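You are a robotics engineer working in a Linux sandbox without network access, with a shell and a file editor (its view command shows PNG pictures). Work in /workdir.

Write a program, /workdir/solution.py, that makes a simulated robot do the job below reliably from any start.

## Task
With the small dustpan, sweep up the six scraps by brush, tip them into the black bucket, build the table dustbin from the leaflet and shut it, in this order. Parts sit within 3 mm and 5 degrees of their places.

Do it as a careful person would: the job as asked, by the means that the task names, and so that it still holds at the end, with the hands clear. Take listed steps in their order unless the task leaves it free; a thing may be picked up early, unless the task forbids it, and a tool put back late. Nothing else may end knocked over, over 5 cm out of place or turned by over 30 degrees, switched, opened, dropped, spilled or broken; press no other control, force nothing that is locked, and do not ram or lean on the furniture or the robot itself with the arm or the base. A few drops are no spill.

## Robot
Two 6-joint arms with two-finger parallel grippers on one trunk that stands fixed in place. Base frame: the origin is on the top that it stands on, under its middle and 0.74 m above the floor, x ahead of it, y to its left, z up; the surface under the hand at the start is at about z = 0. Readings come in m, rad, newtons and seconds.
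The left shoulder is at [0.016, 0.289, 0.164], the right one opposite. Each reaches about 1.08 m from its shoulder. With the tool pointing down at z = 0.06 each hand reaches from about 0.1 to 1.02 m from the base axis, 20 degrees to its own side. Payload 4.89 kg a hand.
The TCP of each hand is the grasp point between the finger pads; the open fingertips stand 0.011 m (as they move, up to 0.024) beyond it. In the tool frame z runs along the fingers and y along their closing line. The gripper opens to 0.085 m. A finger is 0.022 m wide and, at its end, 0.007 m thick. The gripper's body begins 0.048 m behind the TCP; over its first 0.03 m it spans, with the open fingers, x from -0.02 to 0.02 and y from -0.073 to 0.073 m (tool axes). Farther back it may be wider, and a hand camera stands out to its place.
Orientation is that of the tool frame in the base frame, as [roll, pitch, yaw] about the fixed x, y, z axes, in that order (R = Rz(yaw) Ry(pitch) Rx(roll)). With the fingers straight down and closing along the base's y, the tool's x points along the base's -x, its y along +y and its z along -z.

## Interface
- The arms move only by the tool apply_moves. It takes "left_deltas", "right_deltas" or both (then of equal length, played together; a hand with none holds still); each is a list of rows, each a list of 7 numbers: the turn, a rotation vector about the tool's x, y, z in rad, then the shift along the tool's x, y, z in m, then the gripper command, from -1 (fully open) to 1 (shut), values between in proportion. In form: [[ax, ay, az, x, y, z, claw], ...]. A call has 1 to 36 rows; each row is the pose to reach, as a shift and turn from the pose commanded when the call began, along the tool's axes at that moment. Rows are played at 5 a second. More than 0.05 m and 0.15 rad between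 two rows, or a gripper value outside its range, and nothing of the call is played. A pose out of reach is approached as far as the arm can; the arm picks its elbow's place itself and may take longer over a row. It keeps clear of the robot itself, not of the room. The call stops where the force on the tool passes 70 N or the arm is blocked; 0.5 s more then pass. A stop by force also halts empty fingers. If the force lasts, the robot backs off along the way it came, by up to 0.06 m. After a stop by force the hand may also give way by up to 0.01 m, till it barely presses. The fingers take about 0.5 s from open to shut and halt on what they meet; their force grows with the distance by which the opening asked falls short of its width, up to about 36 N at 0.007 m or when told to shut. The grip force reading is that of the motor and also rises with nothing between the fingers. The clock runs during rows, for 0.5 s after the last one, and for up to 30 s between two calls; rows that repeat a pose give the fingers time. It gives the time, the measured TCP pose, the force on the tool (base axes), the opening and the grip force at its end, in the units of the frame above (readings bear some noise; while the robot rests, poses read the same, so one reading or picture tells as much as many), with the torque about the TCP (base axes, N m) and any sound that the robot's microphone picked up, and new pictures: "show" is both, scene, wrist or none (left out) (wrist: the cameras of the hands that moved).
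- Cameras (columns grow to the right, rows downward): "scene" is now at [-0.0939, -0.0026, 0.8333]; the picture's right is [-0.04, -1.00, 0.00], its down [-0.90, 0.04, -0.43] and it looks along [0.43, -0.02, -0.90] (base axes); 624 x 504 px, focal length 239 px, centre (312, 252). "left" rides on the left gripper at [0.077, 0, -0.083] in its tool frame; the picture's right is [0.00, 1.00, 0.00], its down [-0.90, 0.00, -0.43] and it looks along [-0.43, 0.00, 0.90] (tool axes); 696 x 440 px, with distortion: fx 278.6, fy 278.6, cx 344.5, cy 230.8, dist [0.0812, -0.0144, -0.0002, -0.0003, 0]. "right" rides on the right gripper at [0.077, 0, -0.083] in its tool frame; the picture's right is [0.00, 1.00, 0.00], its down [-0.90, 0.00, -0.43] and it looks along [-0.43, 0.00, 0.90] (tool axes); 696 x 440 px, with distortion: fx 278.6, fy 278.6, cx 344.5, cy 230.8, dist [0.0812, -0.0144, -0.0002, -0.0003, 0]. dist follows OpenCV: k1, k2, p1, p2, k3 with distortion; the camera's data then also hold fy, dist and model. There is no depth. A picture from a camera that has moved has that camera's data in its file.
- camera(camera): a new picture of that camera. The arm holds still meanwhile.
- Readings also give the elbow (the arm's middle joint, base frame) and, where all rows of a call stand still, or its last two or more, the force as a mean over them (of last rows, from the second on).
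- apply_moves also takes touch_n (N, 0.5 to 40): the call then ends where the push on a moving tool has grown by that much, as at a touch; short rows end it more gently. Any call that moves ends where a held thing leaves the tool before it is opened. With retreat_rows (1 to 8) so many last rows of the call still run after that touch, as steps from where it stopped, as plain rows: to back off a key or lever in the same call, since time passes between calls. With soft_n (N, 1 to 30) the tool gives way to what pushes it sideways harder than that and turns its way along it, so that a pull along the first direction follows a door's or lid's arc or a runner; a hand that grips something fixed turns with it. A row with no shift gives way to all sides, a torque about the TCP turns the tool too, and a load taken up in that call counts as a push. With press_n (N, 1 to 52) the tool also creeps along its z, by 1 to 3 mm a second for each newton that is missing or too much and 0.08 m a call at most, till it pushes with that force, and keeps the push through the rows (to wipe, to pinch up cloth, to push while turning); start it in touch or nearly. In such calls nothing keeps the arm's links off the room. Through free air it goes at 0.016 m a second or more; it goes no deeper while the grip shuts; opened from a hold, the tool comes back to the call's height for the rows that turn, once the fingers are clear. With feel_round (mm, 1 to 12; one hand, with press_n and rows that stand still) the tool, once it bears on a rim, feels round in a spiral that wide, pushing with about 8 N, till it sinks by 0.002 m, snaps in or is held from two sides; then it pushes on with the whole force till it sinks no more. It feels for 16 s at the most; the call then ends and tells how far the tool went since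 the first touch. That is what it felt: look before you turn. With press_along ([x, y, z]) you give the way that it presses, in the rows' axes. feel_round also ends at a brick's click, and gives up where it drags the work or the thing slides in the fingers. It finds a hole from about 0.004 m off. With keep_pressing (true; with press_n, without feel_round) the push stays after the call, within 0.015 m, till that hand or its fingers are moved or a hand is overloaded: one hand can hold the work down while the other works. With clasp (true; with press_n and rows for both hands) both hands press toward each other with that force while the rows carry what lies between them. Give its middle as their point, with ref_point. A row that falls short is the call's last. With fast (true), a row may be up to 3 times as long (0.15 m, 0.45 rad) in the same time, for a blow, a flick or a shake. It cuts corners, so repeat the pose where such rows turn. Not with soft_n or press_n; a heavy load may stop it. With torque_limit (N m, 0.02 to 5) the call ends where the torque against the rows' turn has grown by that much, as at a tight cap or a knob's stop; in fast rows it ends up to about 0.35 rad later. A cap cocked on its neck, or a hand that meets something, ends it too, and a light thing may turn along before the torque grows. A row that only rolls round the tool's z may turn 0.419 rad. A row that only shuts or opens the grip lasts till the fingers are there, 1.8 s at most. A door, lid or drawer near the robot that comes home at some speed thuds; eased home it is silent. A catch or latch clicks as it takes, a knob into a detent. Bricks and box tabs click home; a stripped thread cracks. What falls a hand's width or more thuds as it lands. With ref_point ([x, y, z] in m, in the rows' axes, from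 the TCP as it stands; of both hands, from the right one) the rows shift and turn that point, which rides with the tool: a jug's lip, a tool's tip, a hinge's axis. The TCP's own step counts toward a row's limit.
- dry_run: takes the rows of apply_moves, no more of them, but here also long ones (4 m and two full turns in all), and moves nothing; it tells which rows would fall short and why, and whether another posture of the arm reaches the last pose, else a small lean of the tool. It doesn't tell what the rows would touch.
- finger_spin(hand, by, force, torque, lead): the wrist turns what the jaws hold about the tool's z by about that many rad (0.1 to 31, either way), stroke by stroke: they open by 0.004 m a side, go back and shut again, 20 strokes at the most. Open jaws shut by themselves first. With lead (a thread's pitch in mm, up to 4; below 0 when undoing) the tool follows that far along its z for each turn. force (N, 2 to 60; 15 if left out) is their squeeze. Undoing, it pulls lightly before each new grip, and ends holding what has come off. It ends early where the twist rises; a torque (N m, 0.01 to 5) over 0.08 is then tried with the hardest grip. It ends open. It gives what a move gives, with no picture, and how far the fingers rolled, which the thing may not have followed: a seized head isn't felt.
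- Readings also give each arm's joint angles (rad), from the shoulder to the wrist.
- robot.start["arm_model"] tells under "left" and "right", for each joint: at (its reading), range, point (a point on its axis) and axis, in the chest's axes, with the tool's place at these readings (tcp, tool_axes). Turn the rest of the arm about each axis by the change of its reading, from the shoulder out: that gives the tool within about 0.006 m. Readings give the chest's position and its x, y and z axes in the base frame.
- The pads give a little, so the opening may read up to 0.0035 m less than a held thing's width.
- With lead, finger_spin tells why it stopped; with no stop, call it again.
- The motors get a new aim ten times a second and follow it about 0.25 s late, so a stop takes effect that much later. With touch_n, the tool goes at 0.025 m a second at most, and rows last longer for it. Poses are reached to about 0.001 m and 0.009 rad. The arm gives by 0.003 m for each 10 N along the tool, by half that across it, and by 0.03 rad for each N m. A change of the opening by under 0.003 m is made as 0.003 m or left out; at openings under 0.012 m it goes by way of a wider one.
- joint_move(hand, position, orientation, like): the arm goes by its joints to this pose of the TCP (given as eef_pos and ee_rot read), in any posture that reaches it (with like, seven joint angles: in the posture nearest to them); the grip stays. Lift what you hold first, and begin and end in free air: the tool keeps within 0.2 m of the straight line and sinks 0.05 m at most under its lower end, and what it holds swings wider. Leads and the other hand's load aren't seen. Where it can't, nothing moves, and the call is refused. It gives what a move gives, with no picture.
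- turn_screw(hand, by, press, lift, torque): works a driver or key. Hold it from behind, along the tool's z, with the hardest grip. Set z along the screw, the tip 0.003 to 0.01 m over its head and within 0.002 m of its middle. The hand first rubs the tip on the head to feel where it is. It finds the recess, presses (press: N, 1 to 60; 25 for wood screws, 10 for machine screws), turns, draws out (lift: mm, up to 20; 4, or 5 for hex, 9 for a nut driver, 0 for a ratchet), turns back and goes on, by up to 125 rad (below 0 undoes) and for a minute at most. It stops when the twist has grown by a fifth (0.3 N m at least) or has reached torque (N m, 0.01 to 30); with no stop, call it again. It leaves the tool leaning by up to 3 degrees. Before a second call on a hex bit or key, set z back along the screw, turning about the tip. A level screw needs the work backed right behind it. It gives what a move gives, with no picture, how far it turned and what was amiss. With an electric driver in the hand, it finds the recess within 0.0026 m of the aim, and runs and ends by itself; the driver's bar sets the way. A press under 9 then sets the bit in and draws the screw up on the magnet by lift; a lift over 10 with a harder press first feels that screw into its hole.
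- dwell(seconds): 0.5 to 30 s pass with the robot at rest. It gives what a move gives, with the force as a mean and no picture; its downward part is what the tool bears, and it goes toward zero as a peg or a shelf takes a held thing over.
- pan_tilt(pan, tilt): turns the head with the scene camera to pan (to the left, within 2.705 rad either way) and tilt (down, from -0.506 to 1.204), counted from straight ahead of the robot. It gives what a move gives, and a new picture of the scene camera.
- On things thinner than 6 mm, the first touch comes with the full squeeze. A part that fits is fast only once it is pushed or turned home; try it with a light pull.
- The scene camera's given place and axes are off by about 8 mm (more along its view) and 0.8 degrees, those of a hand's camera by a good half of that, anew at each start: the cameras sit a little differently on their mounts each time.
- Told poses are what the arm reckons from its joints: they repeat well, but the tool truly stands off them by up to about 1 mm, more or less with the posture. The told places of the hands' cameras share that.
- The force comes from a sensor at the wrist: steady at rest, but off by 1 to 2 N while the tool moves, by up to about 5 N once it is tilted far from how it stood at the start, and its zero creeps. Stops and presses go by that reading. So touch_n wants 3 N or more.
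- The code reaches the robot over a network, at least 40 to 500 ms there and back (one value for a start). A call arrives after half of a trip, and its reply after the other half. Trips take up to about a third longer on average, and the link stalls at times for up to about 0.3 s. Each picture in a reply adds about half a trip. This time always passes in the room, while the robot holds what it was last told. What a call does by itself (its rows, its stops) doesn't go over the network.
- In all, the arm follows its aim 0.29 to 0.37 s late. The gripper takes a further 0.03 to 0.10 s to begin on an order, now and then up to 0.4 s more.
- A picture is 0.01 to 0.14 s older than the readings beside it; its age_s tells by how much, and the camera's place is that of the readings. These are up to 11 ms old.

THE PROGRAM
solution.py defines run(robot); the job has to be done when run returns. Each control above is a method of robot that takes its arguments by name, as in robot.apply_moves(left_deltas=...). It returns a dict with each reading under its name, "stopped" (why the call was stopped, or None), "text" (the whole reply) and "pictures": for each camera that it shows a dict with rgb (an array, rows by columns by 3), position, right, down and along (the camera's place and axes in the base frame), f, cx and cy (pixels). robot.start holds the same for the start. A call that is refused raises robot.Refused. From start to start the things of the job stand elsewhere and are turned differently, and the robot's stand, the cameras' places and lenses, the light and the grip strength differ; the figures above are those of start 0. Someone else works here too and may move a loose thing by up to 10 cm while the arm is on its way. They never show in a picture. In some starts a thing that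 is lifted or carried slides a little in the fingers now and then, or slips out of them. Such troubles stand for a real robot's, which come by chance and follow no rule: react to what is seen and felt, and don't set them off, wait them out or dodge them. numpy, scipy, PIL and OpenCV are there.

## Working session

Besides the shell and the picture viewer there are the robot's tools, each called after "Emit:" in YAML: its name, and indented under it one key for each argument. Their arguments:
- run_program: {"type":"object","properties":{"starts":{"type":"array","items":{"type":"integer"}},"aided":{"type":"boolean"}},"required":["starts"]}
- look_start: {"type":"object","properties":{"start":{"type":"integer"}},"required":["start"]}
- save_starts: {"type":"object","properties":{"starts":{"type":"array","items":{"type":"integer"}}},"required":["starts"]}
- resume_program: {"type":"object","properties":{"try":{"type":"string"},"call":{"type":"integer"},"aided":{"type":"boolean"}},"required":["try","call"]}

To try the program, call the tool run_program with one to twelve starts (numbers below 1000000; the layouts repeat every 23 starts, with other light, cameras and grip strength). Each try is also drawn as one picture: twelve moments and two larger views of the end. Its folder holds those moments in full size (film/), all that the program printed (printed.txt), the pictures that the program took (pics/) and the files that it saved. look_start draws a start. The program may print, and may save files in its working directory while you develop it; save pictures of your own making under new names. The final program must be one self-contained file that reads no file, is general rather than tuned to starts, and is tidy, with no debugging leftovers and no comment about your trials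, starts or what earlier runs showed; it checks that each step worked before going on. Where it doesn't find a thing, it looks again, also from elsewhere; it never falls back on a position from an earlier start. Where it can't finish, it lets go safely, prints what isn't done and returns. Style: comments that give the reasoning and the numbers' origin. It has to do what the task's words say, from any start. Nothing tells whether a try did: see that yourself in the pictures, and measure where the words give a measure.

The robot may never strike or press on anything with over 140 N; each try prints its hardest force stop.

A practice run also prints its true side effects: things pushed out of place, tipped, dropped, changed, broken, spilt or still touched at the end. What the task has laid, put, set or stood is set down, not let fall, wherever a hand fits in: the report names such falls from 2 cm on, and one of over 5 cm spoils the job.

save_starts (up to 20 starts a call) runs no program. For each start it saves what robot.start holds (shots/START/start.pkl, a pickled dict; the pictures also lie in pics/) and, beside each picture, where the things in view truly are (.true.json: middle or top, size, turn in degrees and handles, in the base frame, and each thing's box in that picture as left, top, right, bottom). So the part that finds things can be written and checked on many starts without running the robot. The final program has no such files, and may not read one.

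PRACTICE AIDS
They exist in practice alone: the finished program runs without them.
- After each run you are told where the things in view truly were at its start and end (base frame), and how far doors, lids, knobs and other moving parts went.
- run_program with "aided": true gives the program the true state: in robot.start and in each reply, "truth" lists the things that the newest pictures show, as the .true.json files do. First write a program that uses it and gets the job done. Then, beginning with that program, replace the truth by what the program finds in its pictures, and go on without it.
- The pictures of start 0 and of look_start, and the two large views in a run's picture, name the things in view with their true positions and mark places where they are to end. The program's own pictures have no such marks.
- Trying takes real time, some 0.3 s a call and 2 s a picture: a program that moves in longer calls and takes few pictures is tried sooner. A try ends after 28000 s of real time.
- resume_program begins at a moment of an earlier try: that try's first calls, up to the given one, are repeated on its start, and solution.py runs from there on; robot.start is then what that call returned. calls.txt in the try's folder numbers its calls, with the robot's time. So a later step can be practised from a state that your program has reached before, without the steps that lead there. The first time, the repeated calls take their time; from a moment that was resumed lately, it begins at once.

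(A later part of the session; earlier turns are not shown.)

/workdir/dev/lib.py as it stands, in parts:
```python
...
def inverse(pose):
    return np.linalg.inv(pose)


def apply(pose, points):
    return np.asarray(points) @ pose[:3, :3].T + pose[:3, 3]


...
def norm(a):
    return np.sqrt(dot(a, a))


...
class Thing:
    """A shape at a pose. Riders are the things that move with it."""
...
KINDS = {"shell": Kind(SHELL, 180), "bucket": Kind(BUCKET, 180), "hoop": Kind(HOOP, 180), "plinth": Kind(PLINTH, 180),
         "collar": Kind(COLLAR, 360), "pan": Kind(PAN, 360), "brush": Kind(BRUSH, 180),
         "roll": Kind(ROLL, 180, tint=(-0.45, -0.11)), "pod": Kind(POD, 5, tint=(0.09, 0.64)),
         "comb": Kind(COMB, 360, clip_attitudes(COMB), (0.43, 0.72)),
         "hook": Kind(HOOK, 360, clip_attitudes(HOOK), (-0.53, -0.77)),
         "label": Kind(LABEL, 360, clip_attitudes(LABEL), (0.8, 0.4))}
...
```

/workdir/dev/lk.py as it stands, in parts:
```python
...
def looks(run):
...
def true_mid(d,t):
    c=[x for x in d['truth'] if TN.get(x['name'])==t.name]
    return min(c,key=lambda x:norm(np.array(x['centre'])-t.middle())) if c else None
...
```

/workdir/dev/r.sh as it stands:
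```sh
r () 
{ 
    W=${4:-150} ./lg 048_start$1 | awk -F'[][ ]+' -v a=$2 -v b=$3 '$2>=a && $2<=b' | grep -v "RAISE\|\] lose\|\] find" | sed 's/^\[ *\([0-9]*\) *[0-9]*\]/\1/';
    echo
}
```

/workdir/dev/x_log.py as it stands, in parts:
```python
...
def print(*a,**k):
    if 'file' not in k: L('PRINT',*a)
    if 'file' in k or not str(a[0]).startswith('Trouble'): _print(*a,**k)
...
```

```bash
cd /workdir && . dev/r.sh && ./lg 048_start2 | grep -n "====\|PRINT" | cut -c1-130 | tail -22; ./lg 048_start3 | grep -n "====\|PRINT" | cut -c1-130 | tail -9; ./lg 048_start4 | grep -n "====\|PRINT" | cut -c1-130 | tail -6;  ./lg 048_start11 | grep -n "====\|PRINT" | cut -c1-130 | tail -6; cat dev/crop.py dev/st.py dev/lk.py
```

```text
1:[ 0 0] ==== 0 find the things (real 0s)
17:[ 71 122] ==== 2 lay the plinth (real 208s)
25:[ 133 218] ==== 3 lay the rolls in (real 288s)
46:[ 180 290] ==== 4 lay the pod in (real 344s)
64:[ 214 347] ==== 5 click the shell on (real 396s)
80:[ 250 412] ==== 6 hang the bucket in (real 453s)
100:[ 299 497] PRINT Trouble: the bucket does not sit in its place.
114:[ 356 602] ==== 7 lay the hoop on (real 627s)
125:[ 380 639] ==== 8 click the collar on (real 666s)
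155:[ 432 727] ==== 9 click the hook on (real 748s)
166:[ 467 790] PRINT Trouble: the right hand stopped in row 8 (right hand): the held thing left the tool; the commanded pose is no
208:[ 590 1038] PRINT Trouble: the hook does not sit in its place.
268:[ 715 1269] PRINT Trouble: the hook does not go down into its place.
288:[ 790 1399] PRINT Trouble: the hook does not sit in its place.
307:[ 830 1466] ==== 10 click the comb on (real 1554s)
327:[ 881 1566] ==== 11 click the label on (real 1662s)
366:[ 983 1766] PRINT Trouble: the label does not go down into its place.
401:[1095 2002] PRINT Stopped: TIME CAP
198:[ 500 992] ==== 11 click the label on (real 974s)
216:[ 543 1112] PRINT Trouble: the fingers met something on their way to the label.
226:[ 579 1192] PRINT Trouble: the fingers met something on their way to the label.
231:[ 606 1247] PRINT Trouble: no hand can take the label as it is needed.
233:[ 606 1247] PRINT Trouble: no hand can take the label as it is needed.
248:[ 637 1350] PRINT Trouble: the fingers met something on their way to the label.
253:[ 664 1399] PRINT Trouble: no hand can take the label as it is needed.
255:[ 664 1399] PRINT Trouble: no hand can take the label as it is needed.
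256:[ 664 1399] PRINT Stopped: no hand can take the label as it is needed
142:[ 348 650] PRINT Trouble: the fingers met something on their way to the collar.
150:[ 372 689] PRINT Trouble: the fingers met something on their way to the collar.
176:[ 436 798] ==== 9 click the hook on (real 796s)
180:[ 450 821] PRINT Trouble: no hand can take the hook as it is needed.
181:[ 450 821] PRINT Trouble: no hand can take the hook as it is needed.
183:[ 450 821] PRINT Stopped: no hand can take the hook as it is needed
1:[ 0 0] ==== 0 find the things (real 0s)
17:[ 73 133] ==== 2 lay the plinth (real 221s)
27:[ 96 173] ==== 3 lay the rolls in (real 256s)
54:[ 154 272] PRINT Trouble: the left hand stopped in row 6 (left hand): the held thing left the tool; the commanded pose is now t
58:[ 174 302] PRINT Trouble: no hand can take the roll as it is needed.
60:[ 174 302] PRINT Stopped: no hand can take the roll as it is needed
# crop.py RUN size x y z pic... : crops round a world point
import sys,glob,cv2,numpy as np
sys.path.insert(0,'/workdir/dev')
from lk import *
run=sys.argv[1]; S=float(sys.argv[2]); L=looks(run); ims=[]
for a in sys.argv[3:]:
    n,*p=a.split(','); v=view_of(L[int(n)])[0]
    if p: pt=np.array(list(map(float,p))+[0])[:3]/1000
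    c=v.pixels(pt); r=S/norm(v.camera[:3,3]-pt)*280/2
    M=np.array([[150/r,0,150-c[0]*150/r],[0,150/r,150-c[1]*150/r]])
    im=cv2.warpAffine(v.rgb[...,::-1].copy(),M,(300,300),flags=cv2.INTER_CUBIC); cv2.putText(im,n,(3,14),0,0.5,(0,255,255),1); ims.append(im)
ims+=[0*ims[0]]*(-len(ims)%4 if len(ims)>4 else 0)
cv2.imwrite('/workdir/pics/t.png',np.vstack([np.hstack(ims[i:i+4]) for i in range(0,len(ims),4)]))
# a Builder in the state of a recorded look
from lk import *
import fake
def state(run,pic,snap=None):
    LK=looks(run); d=LK[pic]; v,T=view_of(d); r=fake.Robot(0); j=Builder(r); j.things=T; j.table=j.named('table')
    for t in j.named('plinth').group()*bool(j.named('plinth').riders): t.loose=False
    for h in HANDS:
        p=next((LK[k]['fingers'] for k in sorted(LK,reverse=True) if k<=pic and LK[k]['hand']==h and k==pic),WAITING[h])
        r.r[h+'_eef_pos']=p[:3,3]; r.r[h+'_ee_rot']=Rotation.from_matrix(p[:3,:3]).as_euler('xyz')
    j.reading=r.r; return j,v,d
import sys,glob,json,pickle; sys.path.insert(0,'/workdir/dev')
from lib import *
SH={'leaflet':LEAFLET,'table':TABLE,'lid':LID,'scrap':SCRAP}
TN={'bin plinth':'plinth','bin shell':'shell','black bucket':'bucket','liner hoop':'hoop','lid collar':'collar','small dustpan':'pan','hand brush':'brush','small bag roll':'roll','charcoal pod':'pod','brush comb':'comb','brush hook':'hook','label clip':'label'}
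def looks(run):
    run=sorted(glob.glob('/workdir/runs/%s*'%run))[-1]; out=[]
    with open(run+'/looks.pkl','rb') as f:
        while True:
            try: out.append(pickle.load(f))
            except EOFError: break
    F=[f for f in sorted(glob.glob(run+'/pics/*.png'),key=lambda f:int(f.split('/')[-1].split('_')[0])) if not f.split('/')[-1].startswith('000')]
    for d,f in zip(out[::-1],F[::-1]): d['file']=f
    return {d['pic']:d for d in out}
def view_of(d):
    p=json.load(open(d['file'][:-3]+'json')); p['rgb']=cv2.imread(d['file'])[...,::-1].copy()
    v=View(p,d['camera'],Thing('f',gripper_shape(d['gap']),d['fingers']),d['body'])
    T=[Thing(n,SH[n] if n in SH else KINDS[n].shape,p.copy()) for n,p,_ in d['things']]
    for t,(_,_,r) in zip(T,d['things']): t.riders=[T[i] for i in r]
    return v,T
def true_mid(d,t):
    c=[x for x in d['truth'] if TN.get(x['name'])==t.name]
    return min(c,key=lambda x:norm(np.array(x['centre'])-t.middle())) if c else None
def draw(v,things,centre,half=110,zoom=3,gamma=0.6,others=()):
    im=cv2.resize((255*(v.rgb[...,::-1]/255.)**gamma).astype('u1'),None,fx=zoom,fy=zoom,interpolation=cv2.INTER_CUBIC)
    for t,c in things:
        pts,_=v.edges([t],[x for x,_ in things if x.name!=t.name]+[o for o in others if o.name!='table'])
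        for u in (v.pixels(pts)+0.5)*zoom-0.5: cv2.circle(im,tuple(np.rint(u).astype(int)),1,c,-1)
    u=(v.pixels(centre)*zoom).astype(int); H=half*zoom; im=cv2.copyMakeBorder(im,H,H,H,H,cv2.BORDER_CONSTANT)
    return im[u[1]:u[1]+2*H,u[0]:u[0]+2*H]
```

```bash
cd /workdir && . dev/r.sh && r 2 432 830 135 | grep -v "fu plinth"
```

```text
432 ==== 9 click the hook on (real 748s)
432 seat hook 0.015
432 inspect hook
451 locate hook 0.48 (404.0 -26.1 0.0 y-161 t0.0) | T [1. 1. 0.] y20.0 t0
451 pick hook <right w30 c1.29 at[ 4. 0. 33.] lean0>
459 fu hook pic82 0.74/173 d[-0.1 0.5 0. ] 0.9deg (403.8 -25.4 -0.0 y-160 t0.0) | T [1. 0. 0.] y20.0 t0
464 hold hook pic83 0.65/156 0.72/156 d[-0.4 0.4 0.1] r[ 0. 0.2 -0. ] (403.8 -25.3 24.7 y-160 t0.3) | T [1. 1. 0.] y20.0 t0
464 put right to(266.9 70.9 150.8 y55 t0.0) plinth
467 STOPPED stopped in row 8 (right hand): the held thing left the tool; the commanded pose is now the measured one
467 HEARD thud
467 PRINT Trouble: the right hand stopped in row 8 (right hand): the held thing left the tool; the commanded pose is now the mea
485 locate hook 0.44 (391.2 -13.3 22.7 y-170 t176.3) | T [ 1. 1. -0.] y-170.0 t176
485 inspect hook
504 locate hook 0.43 (391.3 -12.7 22.7 y-170 t176.3) | T [ 1. 0. -0.] y-170.0 t176
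504 bring hook
504 pick hook <left w30 c1.31 at[ 6. 0. -10.] lean11>
513 fu hook pic90 0.57/207 d[-1.4 -0.4 0. ] 0.1deg (389.9 -13.1 22.7 y-170 t176.3) | T [ 2. 0. -0.] y-170.0 t176
518 hold hook pic91 0.46/190 0.55/191 d[-0.7 -0.4 -0.3] r[-0.4 1.1 -0. ] (387.9 -13.7 48.2 y-165 t175.5) | T [ 4. 1. -1.] y-170.
518 put left to(280.9 208.3 22.7 y-170 t176.3)
522 hold hook pic92 0.43/190 0.50/192 d[-1. -0.3 -0.1] r[-0.1 0.5 -0.1] (279.5 207.0 48.5 y-157 t177.0) | T [4. 1. 0.] y-170.0 t
524 feel left True left [-0.2 -0.7 -4. ] F [-0. 1. 0.]
528 fu hook pic93 0.53/207 d[1.6 0.3 0. ] 0.4deg (282.5 208.7 22.7 y-170 t176.3) | T [ 1. 1. -0.] y-170.0 t176
528 bring hook
528 pick hook <left w30 c2.73 at[19. 0. -8.] lean45>
532 fu hook pic94 0.57/210 d[1.8 0.5 0. ] 0.2deg (284.2 209.1 22.7 y-170 t176.3) | T [-0. 0. -0.] y-170.0 t176
537 hold hook pic95 0.63/149 0.64/149 d[-0.2 -0.3 -0.1] r[-0.7 -0.6 0.1] (283.9 209.5 47.3 y-153 t175.8) | T [-1. -0. 0.] y-170.
537 put left to(306.9 189.8 7.0 y55 t90.0)
543 hold hook pic96 0.61/149 0.68/150 d[-0.7 -0.6 -0.2] r[-0.4 -1. 0.1] (305.5 188.3 32.7 y55 t89.8) | T [ 1. 1. -2.] y172.0 t90
545 feel left True left [ 0.2 -0.7 -5.6] F [ 0. -1. 1.]
549 fu hook pic97 0.51/211 d[-0.6 -0.2 0. ] 0.1deg (306.3 189.6 7.0 y55 t90.0) | T [1. 1. 1.] y54.0 t90
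549 pick hook <left w30 c2.36 at[25. 0. 22.] lean75>
555 fu hook pic98 0.65/128 d[-0.5 0.1 0. ] 0.4deg (305.8 189.7 7.0 y55 t90.0) | T [1. 1. 1.] y54.0 t90
560 hold hook pic99 0.46/187 0.48/189 d[ 1.2 -0.4 0. ] r[0.6 0. 0. ] (306.4 190.0 32.1 y55 t90.1) | T [ 1. 1. -1.] y131.0 t90
560 put left to(266.9 70.9 150.8 y55 t0.0) plinth
565 hold hook pic100 0.53/184 0.58/178 d[ 0.8 -0.7 0.1] r[ 0.2 -0.3 -0. ] (265.7 70.4 190.5 y55 t0.6) | T [ 0. 1. -1.] y-125.0 
567 hold hook pic101 0.49/183 0.57/179 d[ 0.8 -0.7 0.1] r[ 0.1 -0.5 -0. ] (268.7 67.3 190.6 y54 t0.3) | T [ 1. 1. -2.] y-126.0 
569 hold hook pic102 0.51/183 0.70/123 SLID d[ 2.8 -0.6 1.3] r[ -0.4 -10.9 -0.1] (268.9 78.0 189.2 y55 t10.3) | T [1. 1. 0.] y-
575 HEARD thud
577 fu hook pic103 0.41/89 d[-1.8 0.1 0.2] 3.2deg (269.5 83.4 149.2 y57 t2.6) | T [ 225. -14. -151.] y-85.0 t176
590 fu hook pic106 NOT 0.22/507 d[ 0. -0. 0.] 0.0deg (269.5 83.4 149.2 y57 t2.6) | T [ 225. -14. -151.] y-85.0 t176
590 PRINT Trouble: the hook does not sit in its place.
603 locate hook 0.48 (492.9 80.6 4.4 y-42 t38.5) | T [-4. 5. 3.] y-85.0 t176
603 inspect hook
620 locate hook 0.51 (499.8 66.1 22.7 y-85 t176.3) | T [ 0. 1. -0.] y-85.0 t176
620 bring hook
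620 pick hook <left w14 c1.81 at[ 0. 0. -17.] lean4>
629 fu hook pic113 0.48/188 d[0.9 0.3 0. ] 0.2deg (500.7 66.4 22.7 y-85 t176.3) | T [-1. 0. -0.] y-85.0 t176
634 hold hook pic114 0.48/132 0.54/129 d[ 0.5 -0.3 0. ] r[ 0.2 -0.5 -0.1] (500.1 66.5 48.1 y-103 t176.5) | T [-0. 0. -1.] y-85.
634 put left to(284.1 202.9 22.7 y-130 t176.3)
638 hold hook pic115 0.48/119 0.56/125 d[-0.2 -0.2 0.1] r[ 0.7 -0.2 -0.1] (285.3 202.1 48.4 y-108 t176.9) | T [-1. 2. 0.] y-130
640 feel left True left [-0.4 0.4 -3.9] F [0. 1. 0.]
644 fu hook pic116 0.60/211 d[-0.3 -0.3 0. ] 1.3deg (283.7 202.7 22.7 y-131 t176.3) | T [ 0. 1. -0.] y-130.0 t176
644 bring hook
644 pick hook <left w30 c2.16 at[19. 0. -8.] lean45>
649 fu hook pic117 0.58/214 d[-0.9 0.5 0. ] 0.6deg (282.8 203.1 22.7 y-130 t176.3) | T [ 1. 1. -0.] y-130.0 t176
654 hold hook pic118 0.48/148 0.74/117 SLID d[ 0.4 -0.4 -0.8] r[-1.1 6.2 -0.6] (281.9 202.3 47.4 y-134 t170.1) | T [ 0. 1. -1.]
654 put left to(309.1 172.1 7.0 y-41 t90.0)
659 hold hook pic119 0.58/117 0.61/113 d[-0.5 -0.2 -0.1] r[ 1. 0.2 -0.1] (309.8 171.0 31.7 y-39 t90.0) | T [-1. 1. -0.] y-53.0 
661 feel left True left [ 0.2 -0.5 -5.3] F [-0. 2. -2.]
665 fu hook pic120 0.60/191 d[ 1.3 -1.4 0. ] 0.1deg (310.3 170.7 7.0 y-41 t90.0) | T [-0. 1. 1.] y-41.0 t90
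665 pick hook <left w30 c2.92 at[27. 0. 15.] lean90>
670 fu hook pic121 0.53/179 d[0.2 0.1 0. ] 0.7deg (310.4 170.7 7.0 y-42 t90.0) | T [-0. 1. 1.] y-41.0 t90
675 hold hook pic122 0.52/154 0.54/155 d[-0.9 -0.7 -0. ] r[-0.2 0.3 -0. ] (310.6 169.2 32.4 y-42 t89.8) | T [-1. 2. 0.] y-127.0
675 put left to(272.5 85.3 151.2 y55 t0.0) plinth
680 hold hook pic123 0.53/154 0.59/156 d[ 0.4 0.1 -0. ] r[ 1.2 -0.9 0. ] (271.2 85.7 190.7 y56 t1.5) | T [1. 1. 0.] y-125.0 t0
682 hold hook pic124 0.53/159 0.54/158 d[ 0.4 -0.4 -0.1] r[-0.7 -0.9 -0. ] (273.7 80.1 189.0 y53 t0.5) | T [ 1. 0. -0.] y-126.0
684 hold hook pic125 0.54/159 0.58/156 d[ 0.4 -0.4 -0. ] r[-0.8 -0.9 -0. ] (270.6 72.9 189.0 y55 t0.3) | T [ 0. 0. -0.] y-124.0
687 feel left True left [ -0.4 0.2 -13.1] F [ 2. -0. 1.]
688 feel left True left [ -0.4 0.1 -13.1] F [2. 0. 0.]
690 hold hook pic126 0.52/153 0.61/156 d[ 0.3 -0.7 -0. ] r[-0. -0.3 -0. ] (271.3 70.6 188.5 y54 t0.8) | T [1. 0. 1.] y-125.0 t1
692 hold hook pic127 0.54/154 0.56/153 d[ 0.3 -0.5 -0. ] r[-0.5 -0.4 -0. ] (270.9 74.4 189.2 y55 t0.2) | T [0. 1. 1.] y-124.0 t
695 feel left True left [ -0.3 -0.3 -13.1] F [ 2. -0. 2.]
696 feel left True left [ -0.1 -0.3 -13.1] F [ 2. -0. 2.]
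698 hold hook pic128 0.54/153 0.61/156 d[ 0.4 -0.8 -0. ] r[ 0.2 -0.6 -0. ] (271.1 73.6 188.9 y56 t0.1) | T [0. 0. 1.] y-124.0 t
701 feel left True left [ 0.1 -0.2 -13.3] F [ 1. -0. 1.]
702 feel left True left [ 0.1 -0.2 -13.3] F [1. 0. 2.]
704 hold hook pic129 0.51/154 0.57/156 d[ 0.3 -0.3 -0. ] r[-0.5 -0.1 -0. ] (268.0 71.9 188.6 y54 t0.6) | T [1. 0. 0.] y-125.0 t
707 feel left True left [ 0.3 -0. -13.1] F [2. 0. 1.]
708 feel left True left [ 0.3 0. -13.1] F [1. 0. 1.]
710 hold hook pic130 0.54/153 0.57/156 d[ 0.4 -0.5 -0. ] r[-0.5 -0.3 -0. ] (268.2 73.8 188.7 y55 t0.0) | T [1. 0. 0.] y-124.0 t
713 feel left True left [ -0.1 0.3 -13.3] F [ 2. -0. 1.]
714 feel left True left [ -0.2 0.4 -13.3] F [ 2. -0. 1.]
715 PRINT Trouble: the hook does not go down into its place.
720 feel left True left [ 0. 0.3 -10.4] F [-0. 1. -0.]
736 locate hook 0.5 (310.2 170.6 7.0 y-41 t90.0) | T [1. 1. 0.] y-42.0 t90
736 inspect hook
750 locate hook 0.38 (310.7 170.6 7.0 y-41 t90.0) | T [0. 0. 1.] y-42.0 t90
750 pick hook <left w30 c3.07 at[22. 0. 15.] lean90>
756 fu hook pic137 0.56/179 d[ 0.4 -0.6 0. ] 1.4deg (310.9 169.9 7.0 y-42 t90.0) | T [-0. 1. 1.] y-42.0 t90
761 hold hook pic138 0.49/154 0.50/157 d[-0.9 -0.5 -0. ] r[-1.2 0. -0. ] (311.2 168.7 32.1 y-43 t89.7) | T [-1. 1. 0.] y48.0 t9
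761 put left to(270.3 72.3 151.2 y55 t0.0) plinth
766 hold hook pic139 0.51/154 0.59/152 d[-0.3 -0.7 0. ] r[-0.5 -0.2 -0. ] (269.7 71.9 189.2 y56 t0.1) | T [-0. -2. -1.] y-124.0
769 feel left True left [ 0.1 0.7 -11.5] F [ 2. -0. -0.]
770 feel left True left [ 0.1 -0.5 -1. ] F [2. 0. 1.]
774 fu hook pic140 0.43/180 d[-1.1 1.4 -0.1] 1.3deg (268.6 73.2 149.7 y54 t0.8) | T [-1. -2. -3.] y-125.0 t0
790 fu hook pic143 0.66/532 d[-1.7 -3.2 -2.9] 1.7deg (267.1 69.8 146.9 y56 t1.3) | T [1. 1. 0.] y-125.0 t0
790 PRINT Trouble: the hook does not sit in its place.
790 pick hook <left w30 c1.37 at[11. 0. 36.] lean15>
799 fu hook pic144 0.59/170 d[-1.3 -0.7 0. ] 0.4deg (265.8 69.1 146.9 y55 t1.3) | T [2. 2. 0.] y-125.0 t0
804 hold hook pic145 0.52/155 0.60/154 d[ 0.7 -0.8 -0. ] r[-0.3 -0.5 -0.1] (264.2 69.1 172.2 y55 t1.7) | T [2. 2. 0.] y-124.0 t
804 put left to(270.2 72.8 148.1 y55 t0.0) plinth
807 hold hook pic146 0.56/156 0.58/155 d[ 0.6 -0.6 0. ] r[-0.8 -1. -0.1] (270.0 71.1 186.6 y55 t0.7) | T [ 2. 2. -0.] y-124.0 t
809 hold hook pic147 0.48/155 0.64/158 SLID d[ 2.1 -0.7 3. ] r[ 0. -2.2 0.1] (265.9 70.6 184.0 y55 t1.7) | T [ 2. 1. -1.] y-125
812 feel left True left [ 0.2 -0.2 -3.5] F [0. 1. 1.]
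816 fu hook pic148 0.60/181 d[-0.8 -0.9 0. ] 0.7deg (265.3 69.7 146.8 y55 t0.6) | T [2. 1. 0.] y-125.0 t0
816 press hook
827 press 5 left z0.1925 F[-0. 1. 6.] right z0.1916 F[-0. 0. 3.]
828 press 10 left z0.1922 F[0. 3. 9.] right z0.1916 F[-4. -4. 9.]
829 HEARD snap
829 press 15 left z0.1912 F[-0. 5. 14.] right z0.1915 F[-5. -5. 13.]
830 ==== 10 click the comb on (real 1554s)
830 seat comb 0.015
830 inspect comb
```

```bash
cd /workdir && . dev/r.sh && r 2 395 1100 135 | grep "fu plinth" | cut -c1-125; python3 dev/crop.py 048_start2 0.3 100,240,40,150 102,240,40,150 123,240,40,150 125,240,40,150
```

```text
397 fu plinth pic74 0.47/215 d[0.9 0.1 0.1] 0.0deg (217.8 -0.3 2.9 y-126 t0.0) | T [ 1. 1. -3.] y-125.0 t0
399 fu plinth pic75 NOT 0.45/196 d[-0. -0. 0.] 0.0deg (217.8 -0.3 2.9 y-126 t0.0) | T [ 1. 1. -3.] y-125.0 t0
399 fu plinth pic75 0.44/199 d[-0.2 0.3 0. ] 0.3deg (217.6 0.0 2.9 y-127 t0.0) | T [ 1. 1. -3.] y-125.0 t0
407 fu plinth pic76 0.46/222 d[-0. -0.3 0.6] 0.1deg (217.6 -0.3 3.5 y-127 t0.0) | T [ 1. 1. -4.] y-125.0 t0
409 fu plinth pic77 0.49/211 d[-0.3 0.1 0.4] 0.0deg (217.3 -0.2 3.9 y-127 t0.0) | T [ 2. 1. -4.] y-125.0 t0
418 fu plinth pic78 0.40/160 d[ 1.2 2.5 -0.6] 1.4deg (218.5 2.3 3.3 y-125 t0.0) | T [ 1. -2. -3.] y-125.0 t0
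565 fu plinth pic100 NOT 0.41/311 d[0. 0. 0.] 0.0deg (218.5 2.3 3.3 y-125 t0.0) | T [ 1. -1. -3.] y-125.0 t0
565 fu plinth pic100 0.37/312 d[ 0.5 -1.1 0. ] 1.1deg (219.0 1.2 3.3 y-126 t0.0) | T [ 0. -0. -3.] y-125.0 t0
567 fu plinth pic101 NOT 0.41/295 d[ 0. -0. 0.] 0.0deg (219.0 1.2 3.3 y-126 t0.0) | T [ 0. -0. -3.] y-125.0 t0
567 fu plinth pic101 0.41/286 d[ 3.4 10.7 0. ] 1.3deg (222.3 11.8 3.3 y-125 t0.0) | T [ -3. -11. -3.] y-125.0 t0
569 fu plinth pic102 NOT 0.41/294 d[-0. -0. 0.] 0.0deg (222.3 11.8 3.3 y-125 t0.0) | T [ -3. -11. -3.] y-125.0 t0
569 fu plinth pic102 0.39/294 d[0.4 2.3 0. ] 0.1deg (222.7 14.2 3.3 y-125 t0.0) | T [ -4. -13. -3.] y-125.0 t0
577 fu plinth pic103 0.36/373 d[1.6 2.4 0.3] 0.1deg (224.3 16.5 3.7 y-125 t0.0) | T [ -5. -16. -4.] y-125.0 t0
590 fu plinth pic106 NOT 0.27/2170 d[ 0. -0. 0.] 0.0deg (224.3 16.5 3.7 y-125 t0.0) | T [ -5. -16. -4.] y-125.0 t0
680 fu plinth pic123 NOT 0.32/498 d[-0. 0. 0.] 0.0deg (224.3 16.5 3.7 y-125 t0.0) | T [ -5. -16. -4.] y-125.0 t0
680 fu plinth pic123 0.39/521 d[ 2.9 -5.3 0. ] 0.0deg (227.2 11.2 3.7 y-125 t0.0) | T [ -8. -10. -4.] y-125.0 t0
682 fu plinth pic124 NOT 0.37/492 d[-0. -0. 0.] 0.0deg (227.2 11.2 3.7 y-125 t0.0) | T [ -8. -10. -4.] y-125.0 t0
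682 fu plinth pic124 0.35/489 d[-4.3 -7.5 0. ] 0.1deg (222.9 3.7 3.7 y-125 t0.0) | T [-4. -3. -4.] y-125.0 t0
684 fu plinth pic125 NOT 0.38/493 d[-0. -0. 0.] 0.0deg (222.9 3.7 3.7 y-125 t0.0) | T [-4. -3. -4.] y-125.0 t0
684 fu plinth pic125 0.33/503 d[-0.4 -0.5 0. ] 1.2deg (222.5 3.2 3.7 y-126 t0.0) | T [-3. -2. -4.] y-125.0 t0
690 fu plinth pic126 NOT 0.38/498 d[0. 0. 0.] 0.0deg (222.5 3.2 3.7 y-126 t0.0) | T [-3. -2. -4.] y-125.0 t0
690 fu plinth pic126 0.36/502 d[1.7 2.1 0. ] 1.3deg (224.2 5.3 3.7 y-125 t0.0) | T [-5. -4. -4.] y-125.0 t0
692 fu plinth pic127 NOT 0.41/497 d[ 0. -0. 0.] 0.0deg (224.2 5.3 3.7 y-125 t0.0) | T [-5. -4. -4.] y-125.0 t0
692 fu plinth pic127 0.36/500 d[-1.3 -1.6 0. ] 0.2deg (222.8 3.7 3.7 y-125 t0.0) | T [-4. -3. -4.] y-125.0 t0
698 fu plinth pic128 NOT 0.41/495 d[ 0. -0. 0.] 0.0deg (222.8 3.7 3.7 y-125 t0.0) | T [-4. -3. -4.] y-125.0 t0
698 fu plinth pic128 0.38/495 d[ 0. -0.1 0. ] 0.1deg (222.9 3.6 3.7 y-125 t0.0) | T [-4. -3. -4.] y-125.0 t0
704 fu plinth pic129 NOT 0.39/492 d[0. 0. 0.] 0.0deg (222.9 3.6 3.7 y-125 t0.0) | T [-4. -3. -4.] y-125.0 t0
704 fu plinth pic129 0.34/494 d[-0.4 0.1 0. ] 0.0deg (222.4 3.8 3.7 y-125 t0.0) | T [-3. -3. -4.] y-125.0 t0
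710 fu plinth pic130 NOT 0.40/505 d[-0. -0. 0.] 0.0deg (222.4 3.8 3.7 y-125 t0.0) | T [-3. -3. -4.] y-125.0 t0
710 fu plinth pic130 0.36/493 d[-0.2 -0.4 0. ] 0.0deg (222.2 3.4 3.7 y-125 t0.0) | T [-3. -2. -4.] y-125.0 t0
766 fu plinth pic139 NOT 0.39/467 d[-0. -0. 0.] 0.0deg (222.2 3.4 3.7 y-125 t0.0) | T [-3. -2. -4.] y-125.0 t0
766 fu plinth pic139 0.37/467 d[-0.4 -0.5 0. ] 0.0deg (221.8 2.9 3.7 y-125 t0.0) | T [-3. -2. -4.] y-125.0 t0
774 fu plinth pic140 0.41/776 d[ 1.7 0.5 -0.5] 0.1deg (223.5 3.4 3.2 y-125 t0.0) | T [-4. -2. -3.] y-124.0 t0
790 fu plinth pic143 0.41/1882 d[-1.6 0.6 -2.6] 0.0deg (221.9 4.1 0.6 y-125 t0.0) | T [-2. -3. -1.] y-124.0 t0
807 fu plinth pic146 NOT 0.41/435 d[0. 0. 0.] 0.0deg (221.9 4.1 0.6 y-125 t0.0) | T [-3. -2. -1.] y-124.0 t0
807 fu plinth pic146 0.39/436 d[-3.5 -2.2 0. ] 0.3deg (218.4 1.9 0.6 y-125 t0.0) | T [ 1. 0. -1.] y-124.0 t0
809 fu plinth pic147 NOT 0.39/457 d[ 0. -0. 0.] 0.0deg (218.4 1.9 0.6 y-125 t0.0) | T [ 1. 0. -1.] y-124.0 t0
809 fu plinth pic147 0.39/454 d[-0. -0.2 0. ] 0.1deg (218.4 1.6 0.6 y-125 t0.0) | T [ 1. 0. -1.] y-124.0 t0
816 fu plinth pic148 0.36/511 d[ 0.3 0.4 -0.8] 0.6deg (218.7 2.0 -0.1 y-124 t0.0) | T [0. 0. 0.] y-124.0 t0
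861 fu plinth pic154 0.53/558 d[ 1. 0.1 -1.7] 0.7deg (219.7 2.1 -1.8 y-125 t0.0) | T [ 0. -0. 2.] y-124.0 t0
868 fu plinth pic155 0.56/595 d[ 0.2 -0.2 -0.1] 0.1deg (219.9 1.8 -1.9 y-125 t0.0) | T [0. 0. 2.] y-124.0 t0
959 fu plinth pic169 0.58/666 d[-0.4 -0.2 1.4] 0.1deg (219.5 1.7 -0.5 y-125 t0.0) | T [0. 0. 0.] y-124.0 t0
964 fu plinth pic170 0.60/693 d[-0.4 0. 0.1] 0.0deg (219.1 1.7 -0.4 y-125 t0.0) | T [1. 0. 0.] y-124.0 t0
969 fu plinth pic171 0.60/686 d[-0. -0.2 0.1] 0.0deg (219.1 1.5 -0.2 y-125 t0.0) | T [1. 0. 0.] y-124.0 t0
974 fu plinth pic172 0.59/698 d[ 0.2 0.2 -0.1] 0.0deg (219.4 1.7 -0.3 y-125 t0.0) | T [1. 0. 0.] y-124.0 t0
979 fu plinth pic173 0.60/662 d[-0. 0. -0.1] 0.1deg (219.3 1.7 -0.4 y-125 t0.0) | T [1. 0. 0.] y-124.0 t0
1088 fu plinth pic191 0.54/603 d[-0.6 -0.1 2.6] 0.0deg (218.8 1.6 2.2 y-125 t0.0) | T [ 1. 0. -2.] y-124.0 t0
1094 fu plinth pic192 0.55/633 d[ 0.1 -0.3 -0.3] 0.3deg (218.9 1.3 1.9 y-125 t0.0) | T [ 1. 1. -2.] y-124.0 t0
```

View /workdir/pics/t.png

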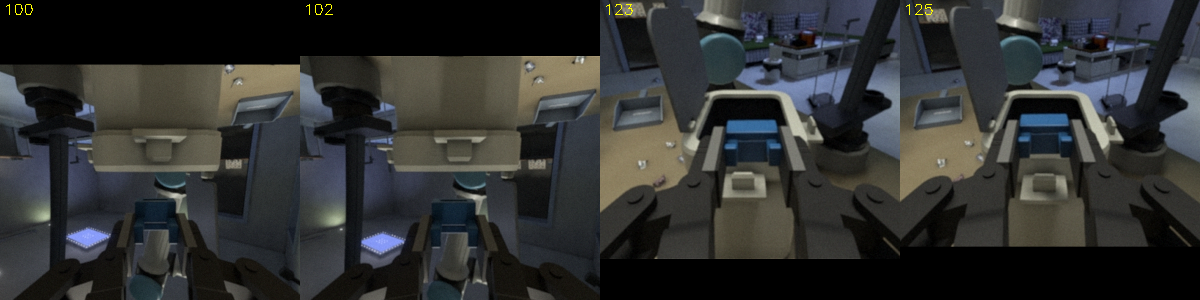

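```bash
cd /workdir && export OMP_NUM_THREADS=1 && cat > dev/sl.py <<'E'
from lk import *
import re
for s in sys.argv[1:]:
    LK=looks(s); log=open(sorted(glob.glob('/workdir/runs/%s*'%s))[0]+'/log.txt').read()
    H={int(m[2]):m[3] for m in re.finditer(r'hold (\w+) pic(\d+) (.*?) \(',log)}
    prev=None; ref=None
    for k in sorted(LK):
        d=LK[k]
        if d['load'] is None: prev=None; last=d; continue
        n,p,_=d['things'][d['load']]; t=Thing(n,KINDS[n].shape,p); tm=true_mid(d,t)
        if not tm: continue
        c=apply(inverse(d['fingers']),np.array(tm['centre']))*1000
        if prev is None: ref=c
        prev=c
        if norm(c-ref)>2.2 or 'SLID' in H.get(k,''): print(s[-2:],n,k,np.round(c-ref,1),'tilt',tm['tilt'],H.get(k))
        if norm(c-ref)>2.2: ref=c
E
cd dev; sed -i 's|run=sorted(glob.glob(./workdir/runs/%s\*.%run))\[-1\]|run=sorted(glob.glob("/workdir/runs/%s*"%run))[0 if "start" in run else -1]|' lk.py; python3 sl.py 048_start{1,2,3,4,6,7,8,9,10,11,12}
```

```text
t1 roll 27 [-0.3 -0.5  4.4] tilt 0 0.49/142 0.64/140 SLID d[1.2 0.1 3.3] r[-0.   0.4 -0. ]
t1 collar 72 [-1.2 -0.4 -2.6] tilt 4 0.35/273 0.43/260  d[-1.  -0.9  0.5] r[-0.3 -2.2  0.3]
t1 comb 92 [-2.2  0.1  2. ] tilt 1 0.43/221 0.46/221  d[-1.8 -0.3 -0.1] r[ 0.5 -1.1 -0.1]
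t1 label 99 [ 3.6 -0.   2.4] tilt 4 0.72/103 0.87/82 SLID d[ 2.4 -0.   4.8] r[-0.1 11.4  0.1]
t2 roll 36 [-0.4 -0.4  0.2] tilt 0 0.51/152 0.66/145 SLID d[ 2.5 -0.6 -3.1] r[-1.  -1.5  0.7]
t2 bucket 50 [ 1.5 -4.1  5.7] tilt 6 0.43/113 0.69/131 SLID d[ 1.6 -5.2  4.8] r[4.4 0.7 0.2]
t2 bucket 62 [-0.1  1.1  1. ] tilt 1 0.60/130 0.81/136 SLID d[-0.7  3.   3.6] r[-2.1 -0.2  0.1]
t2 collar 76 [-0.8 -0.  -3.9] tilt 4 0.36/329 0.47/315  d[ 2.  -0.8 -2.6] r[2.7 2.3 0.1]
t2 hook 102 [ 0.2 -0.7 -1.6] tilt 1 0.51/183 0.70/123 SLID d[ 2.8 -0.6  1.3] r[ -0.4 -10.9  -0.1]
t2 hook 118 [0. 0. 0.] tilt 176 0.48/148 0.74/117 SLID d[ 0.4 -0.4 -0.8] r[-1.1  6.2 -0.6]
t2 hook 139 [-2.5 -1.   2.2] tilt 1 0.51/154 0.59/152  d[-0.3 -0.7  0. ] r[-0.5 -0.2 -0. ]
t2 hook 147 [1.5 0.3 4. ] tilt 1 0.48/155 0.64/158 SLID d[ 2.1 -0.7  3. ] r[ 0.  -2.2  0.1]
t2 label 160 [0. 0. 0.] tilt 90 0.52/99 0.67/97 SLID d[-4.5 -0.5  7.5] r[ 0.  -1.6 -0.4]
t2 label 164 [0. 0. 0.] tilt 90 0.50/76 0.69/37 SLID d[-1.3  0.7 -2.1] r[-0.1 21.3 -0.1]
t2 label 165 [ 0.6  0.2 -0.8] tilt 159 0.64/37 0.79/35 SLID d[ 0.6  0.3 -2.2] r[ 0.4  1.  -0.1]
t2 label 186 [0. 0. 0.] tilt 90 0.64/81 0.86/86 SLID d[ 0.9 -0.7 -2.8] r[ 0.3 -3.2  0.2]
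t3 roll 25 [0. 0. 0.] tilt 1 0.54/138 0.69/143 SLID d[ 2.6  1.4 -2.4] r[-1.2  3.3  0.8]
t3 roll 26 [ 1.5 -1.7  0.2] tilt 4 0.56/142 0.69/141  d[ 0.4  0.1 -0. ] r[-0.3  0.   0. ]
t3 pod 41 [0. 0. 0.] tilt 0 0.51/84 0.70/83 SLID d[-1.1  0.4  2.3] r[-0.5  1.1 -0. ]
t3 shell 46 [2.5 2.  0.8] tilt 0 0.69/259 0.68/260  d[-0.5  1.9  0.5] r[-0.5 -0.4  0.3]
t3 label 88 [0. 0. 0.] tilt 90 0.47/129 0.62/138 SLID d[-2.8  0.5  3.9] r[-0.5  5.3  0.5]
t3 label 106 [0. 0. 0.] tilt 90 0.44/100 0.61/143 SLID d[ 4.   1.  -4.5] r[-0.2  7.6  0. ]
t4 plinth 22 [ 0.2 -2.1  4.8] tilt 1 0.47/392 0.64/400 SLID d[ 0.9 -0.8  4. ] r[0.  0.1 0. ]
t4 roll 29 [ 1.   2.  -0.3] tilt 2 0.54/143 0.61/143  d[ 0.7  0.4 -0.1] r[-0.2  0.   0. ]
t4 roll 33 [1.3 1.1 2. ] tilt 0 0.65/142 0.68/140  d[1.  0.2 0.1] r[0.1 0.3 0. ]
t4 bucket 44 [0. 0. 0.] tilt 4 0.55/131 0.71/131 SLID d[-1.  -4.7  2. ] r[ 3.9 -0.2 -0.1]
t4 bucket 45 [ 1.2 -6.4  4.7] tilt 6 0.39/131 0.73/136 SLID d[ 0.3 -6.6  5.4] r[5.8 0.3 0.2]
t4 hoop 58 [ 1.5 -0.9  1.4] tilt 0 0.59/181 0.61/189  d[-0.6  0.4  0.8] r[0.7 0.  0.3]
t6 bucket 34 [-0.9  3.1  1.1] tilt 1 0.75/126 0.81/129  d[-0.6  1.6  1.2] r[-1.5  0.1 -0.1]
t7 plinth 20 [0. 0. 0.] tilt 0 0.46/386 0.62/390 SLID d[-0.8  0.1  1.8] r[-0.2  0.8 -0.2]
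t7 bucket 46 [0.3 1.8 2.1] tilt 1 0.58/131 0.64/130  d[0.  3.3 1.8] r[-2.2  0.2  0.1]
t7 bucket 53 [ 0.6 -2.   0.9] tilt 2 0.72/124 0.73/124  d[ 0.4 -1.1  1.1] r[1.3 0.5 0.1]
t7 collar 65 [0. 0. 0.] tilt 1 0.26/389 0.46/385 SLID d[2.5 3.2 1.2] r[-0.8 -1.7 -2.4]
t7 hook 97 [0. 0. 0.] tilt 0 0.57/137 0.71/152 SLID d[-2.6  0.1  3.4] r[-0.6 -2.3  0.4]
t7 label 118 [ 0.5 -0.4  0. ] tilt 89 0.45/133 0.66/137 SLID d[-1.5  1.1  3.7] r[-0.2  8.8  0.2]
t7 label 122 [0. 0. 0.] tilt 90 0.52/90 0.79/88 SLID d[-3.   1.1  4.3] r[-0.3 -1.4 -0.4]
t7 label 123 [0.5 0.2 0.4] tilt 1 0.48/93 0.71/87 SLID d[ 4.3  1.  -6.2] r[-0.6  2.2 -0.3]
t7 label 128 [-0.3 -0.4  0. ] tilt 1 0.46/120 0.68/121 SLID d[-2.3  1.5  2.8] r[-0.3  2.5  0.4]
t9 roll 23 [-0.6  0.4  2.3] tilt 6 0.41/142 0.66/145 SLID d[0.1 0.1 3.5] r[0.2 0.  1. ]
t9 pod 34 [0. 0. 0.] tilt 0 0.51/84 0.76/84 SLID d[-1.3  0.2  2.6] r[0.  1.4 0. ]
t9 bucket 58 [0.2 1.  2.7] tilt 1 0.63/140 0.68/136  d[-0.7  3.1  2.3] r[-2.4 -0.  -0.1]
t9 collar 75 [ 0.8  1.1 -2.5] tilt 9 0.43/362 0.49/350  d[ 2.5 -0.8 -2.1] r[ 2.5  3.  -0.3]
t9 collar 76 [ 0.2  0.1 -0.5] tilt 4 0.34/350 0.50/355 SLID d[ 3.1 -1.3 -2.7] r[ 3.6  3.8 -0. ]
t9 label 117 [0. 0. 0.] tilt 0 0.57/125 0.77/127 SLID d[-1.5  0.   2.8] r[0.3 4.  0.7]
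t9 label 121 [0. 0. 0.] tilt 1 0.58/122 0.78/124 SLID d[-1.1  0.1  2.3] r[-0.   4.7  0.7]
10 roll 25 [0. 0. 0.] tilt 1 0.48/140 0.63/149 SLID d[ 2.9 -0.  -2.8] r[ 0.2  1.4 -0.4]
10 shell 45 [-0.4 -0.   2.4] tilt 0 0.46/288 0.50/293  d[0.9 1.4 0.7] r[-0.6  0.3  0.2]
10 collar 63 [-0.7  2.1 -3.7] tilt 3 0.34/416 0.37/412  d[-0.2  0.7 -0.1] r[-0.1  0.2  0.2]
10 comb 83 [-0.9  0.1  4.5] tilt 1 0.44/237 0.59/233 SLID d[-1.4  0.   5.4] r[-0.7  1.4 -0.3]
10 label 95 [ 0.5  0.2 -0.9] tilt 2 0.54/84 0.88/78 SLID d[ 2.  -0.1 -3.6] r[-0.1  6.2  0.1]
12 pod 29 [0. 0. 0.] tilt 0 0.55/76 0.80/77 SLID d[-1.2 -0.5  2.2] r[0.2 0.8 0. ]
12 bucket 43 [-1.4 -1.6  1.4] tilt 0 0.68/127 0.71/127  d[-1.6 -0.8  1. ] r[ 1.4 -0.3  0.1]
12 hook 82 [0.3 0.  0.1] tilt 1 0.60/157 0.74/159 SLID d[-1.7 -0.4  2.7] r[-0.3 -1.3  0.1]
12 label 114 [0. 0. 0.] tilt 90 0.66/96 0.83/96 SLID d[-1.4 -0.4  2. ] r[0.1 0.7 0.2]
12 label 119 [-1.7 -0.2  2.7] tilt 2 0.53/80 0.69/69 SLID d[-4.2 -0.8 10.6] r[-0.  6.  0.]
12 label 124 [0. 0. 0.] tilt 0 0.60/121 0.75/124 SLID d[-0.5 -0.6  1.9] r[-0.2  3.   0.4]
12 label 132 [0. 0. 0.] tilt 90 0.70/91 0.89/91 SLID d[-1.1 -0.2  2.1] r[-0.3  0.5  0.1]
12 label 136 [0. 0. 0.] tilt 0 0.64/90 0.90/91 SLID d[-2.7 -0.5  3.7] r[0.2 0.6 0.2]
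12 label 147 [ 0.6  0.1 -0.1] tilt 1 0.64/88 0.82/89 SLID d[-2.8 -0.2  2. ] r[ 0.8 -1.9 -0.5]
```

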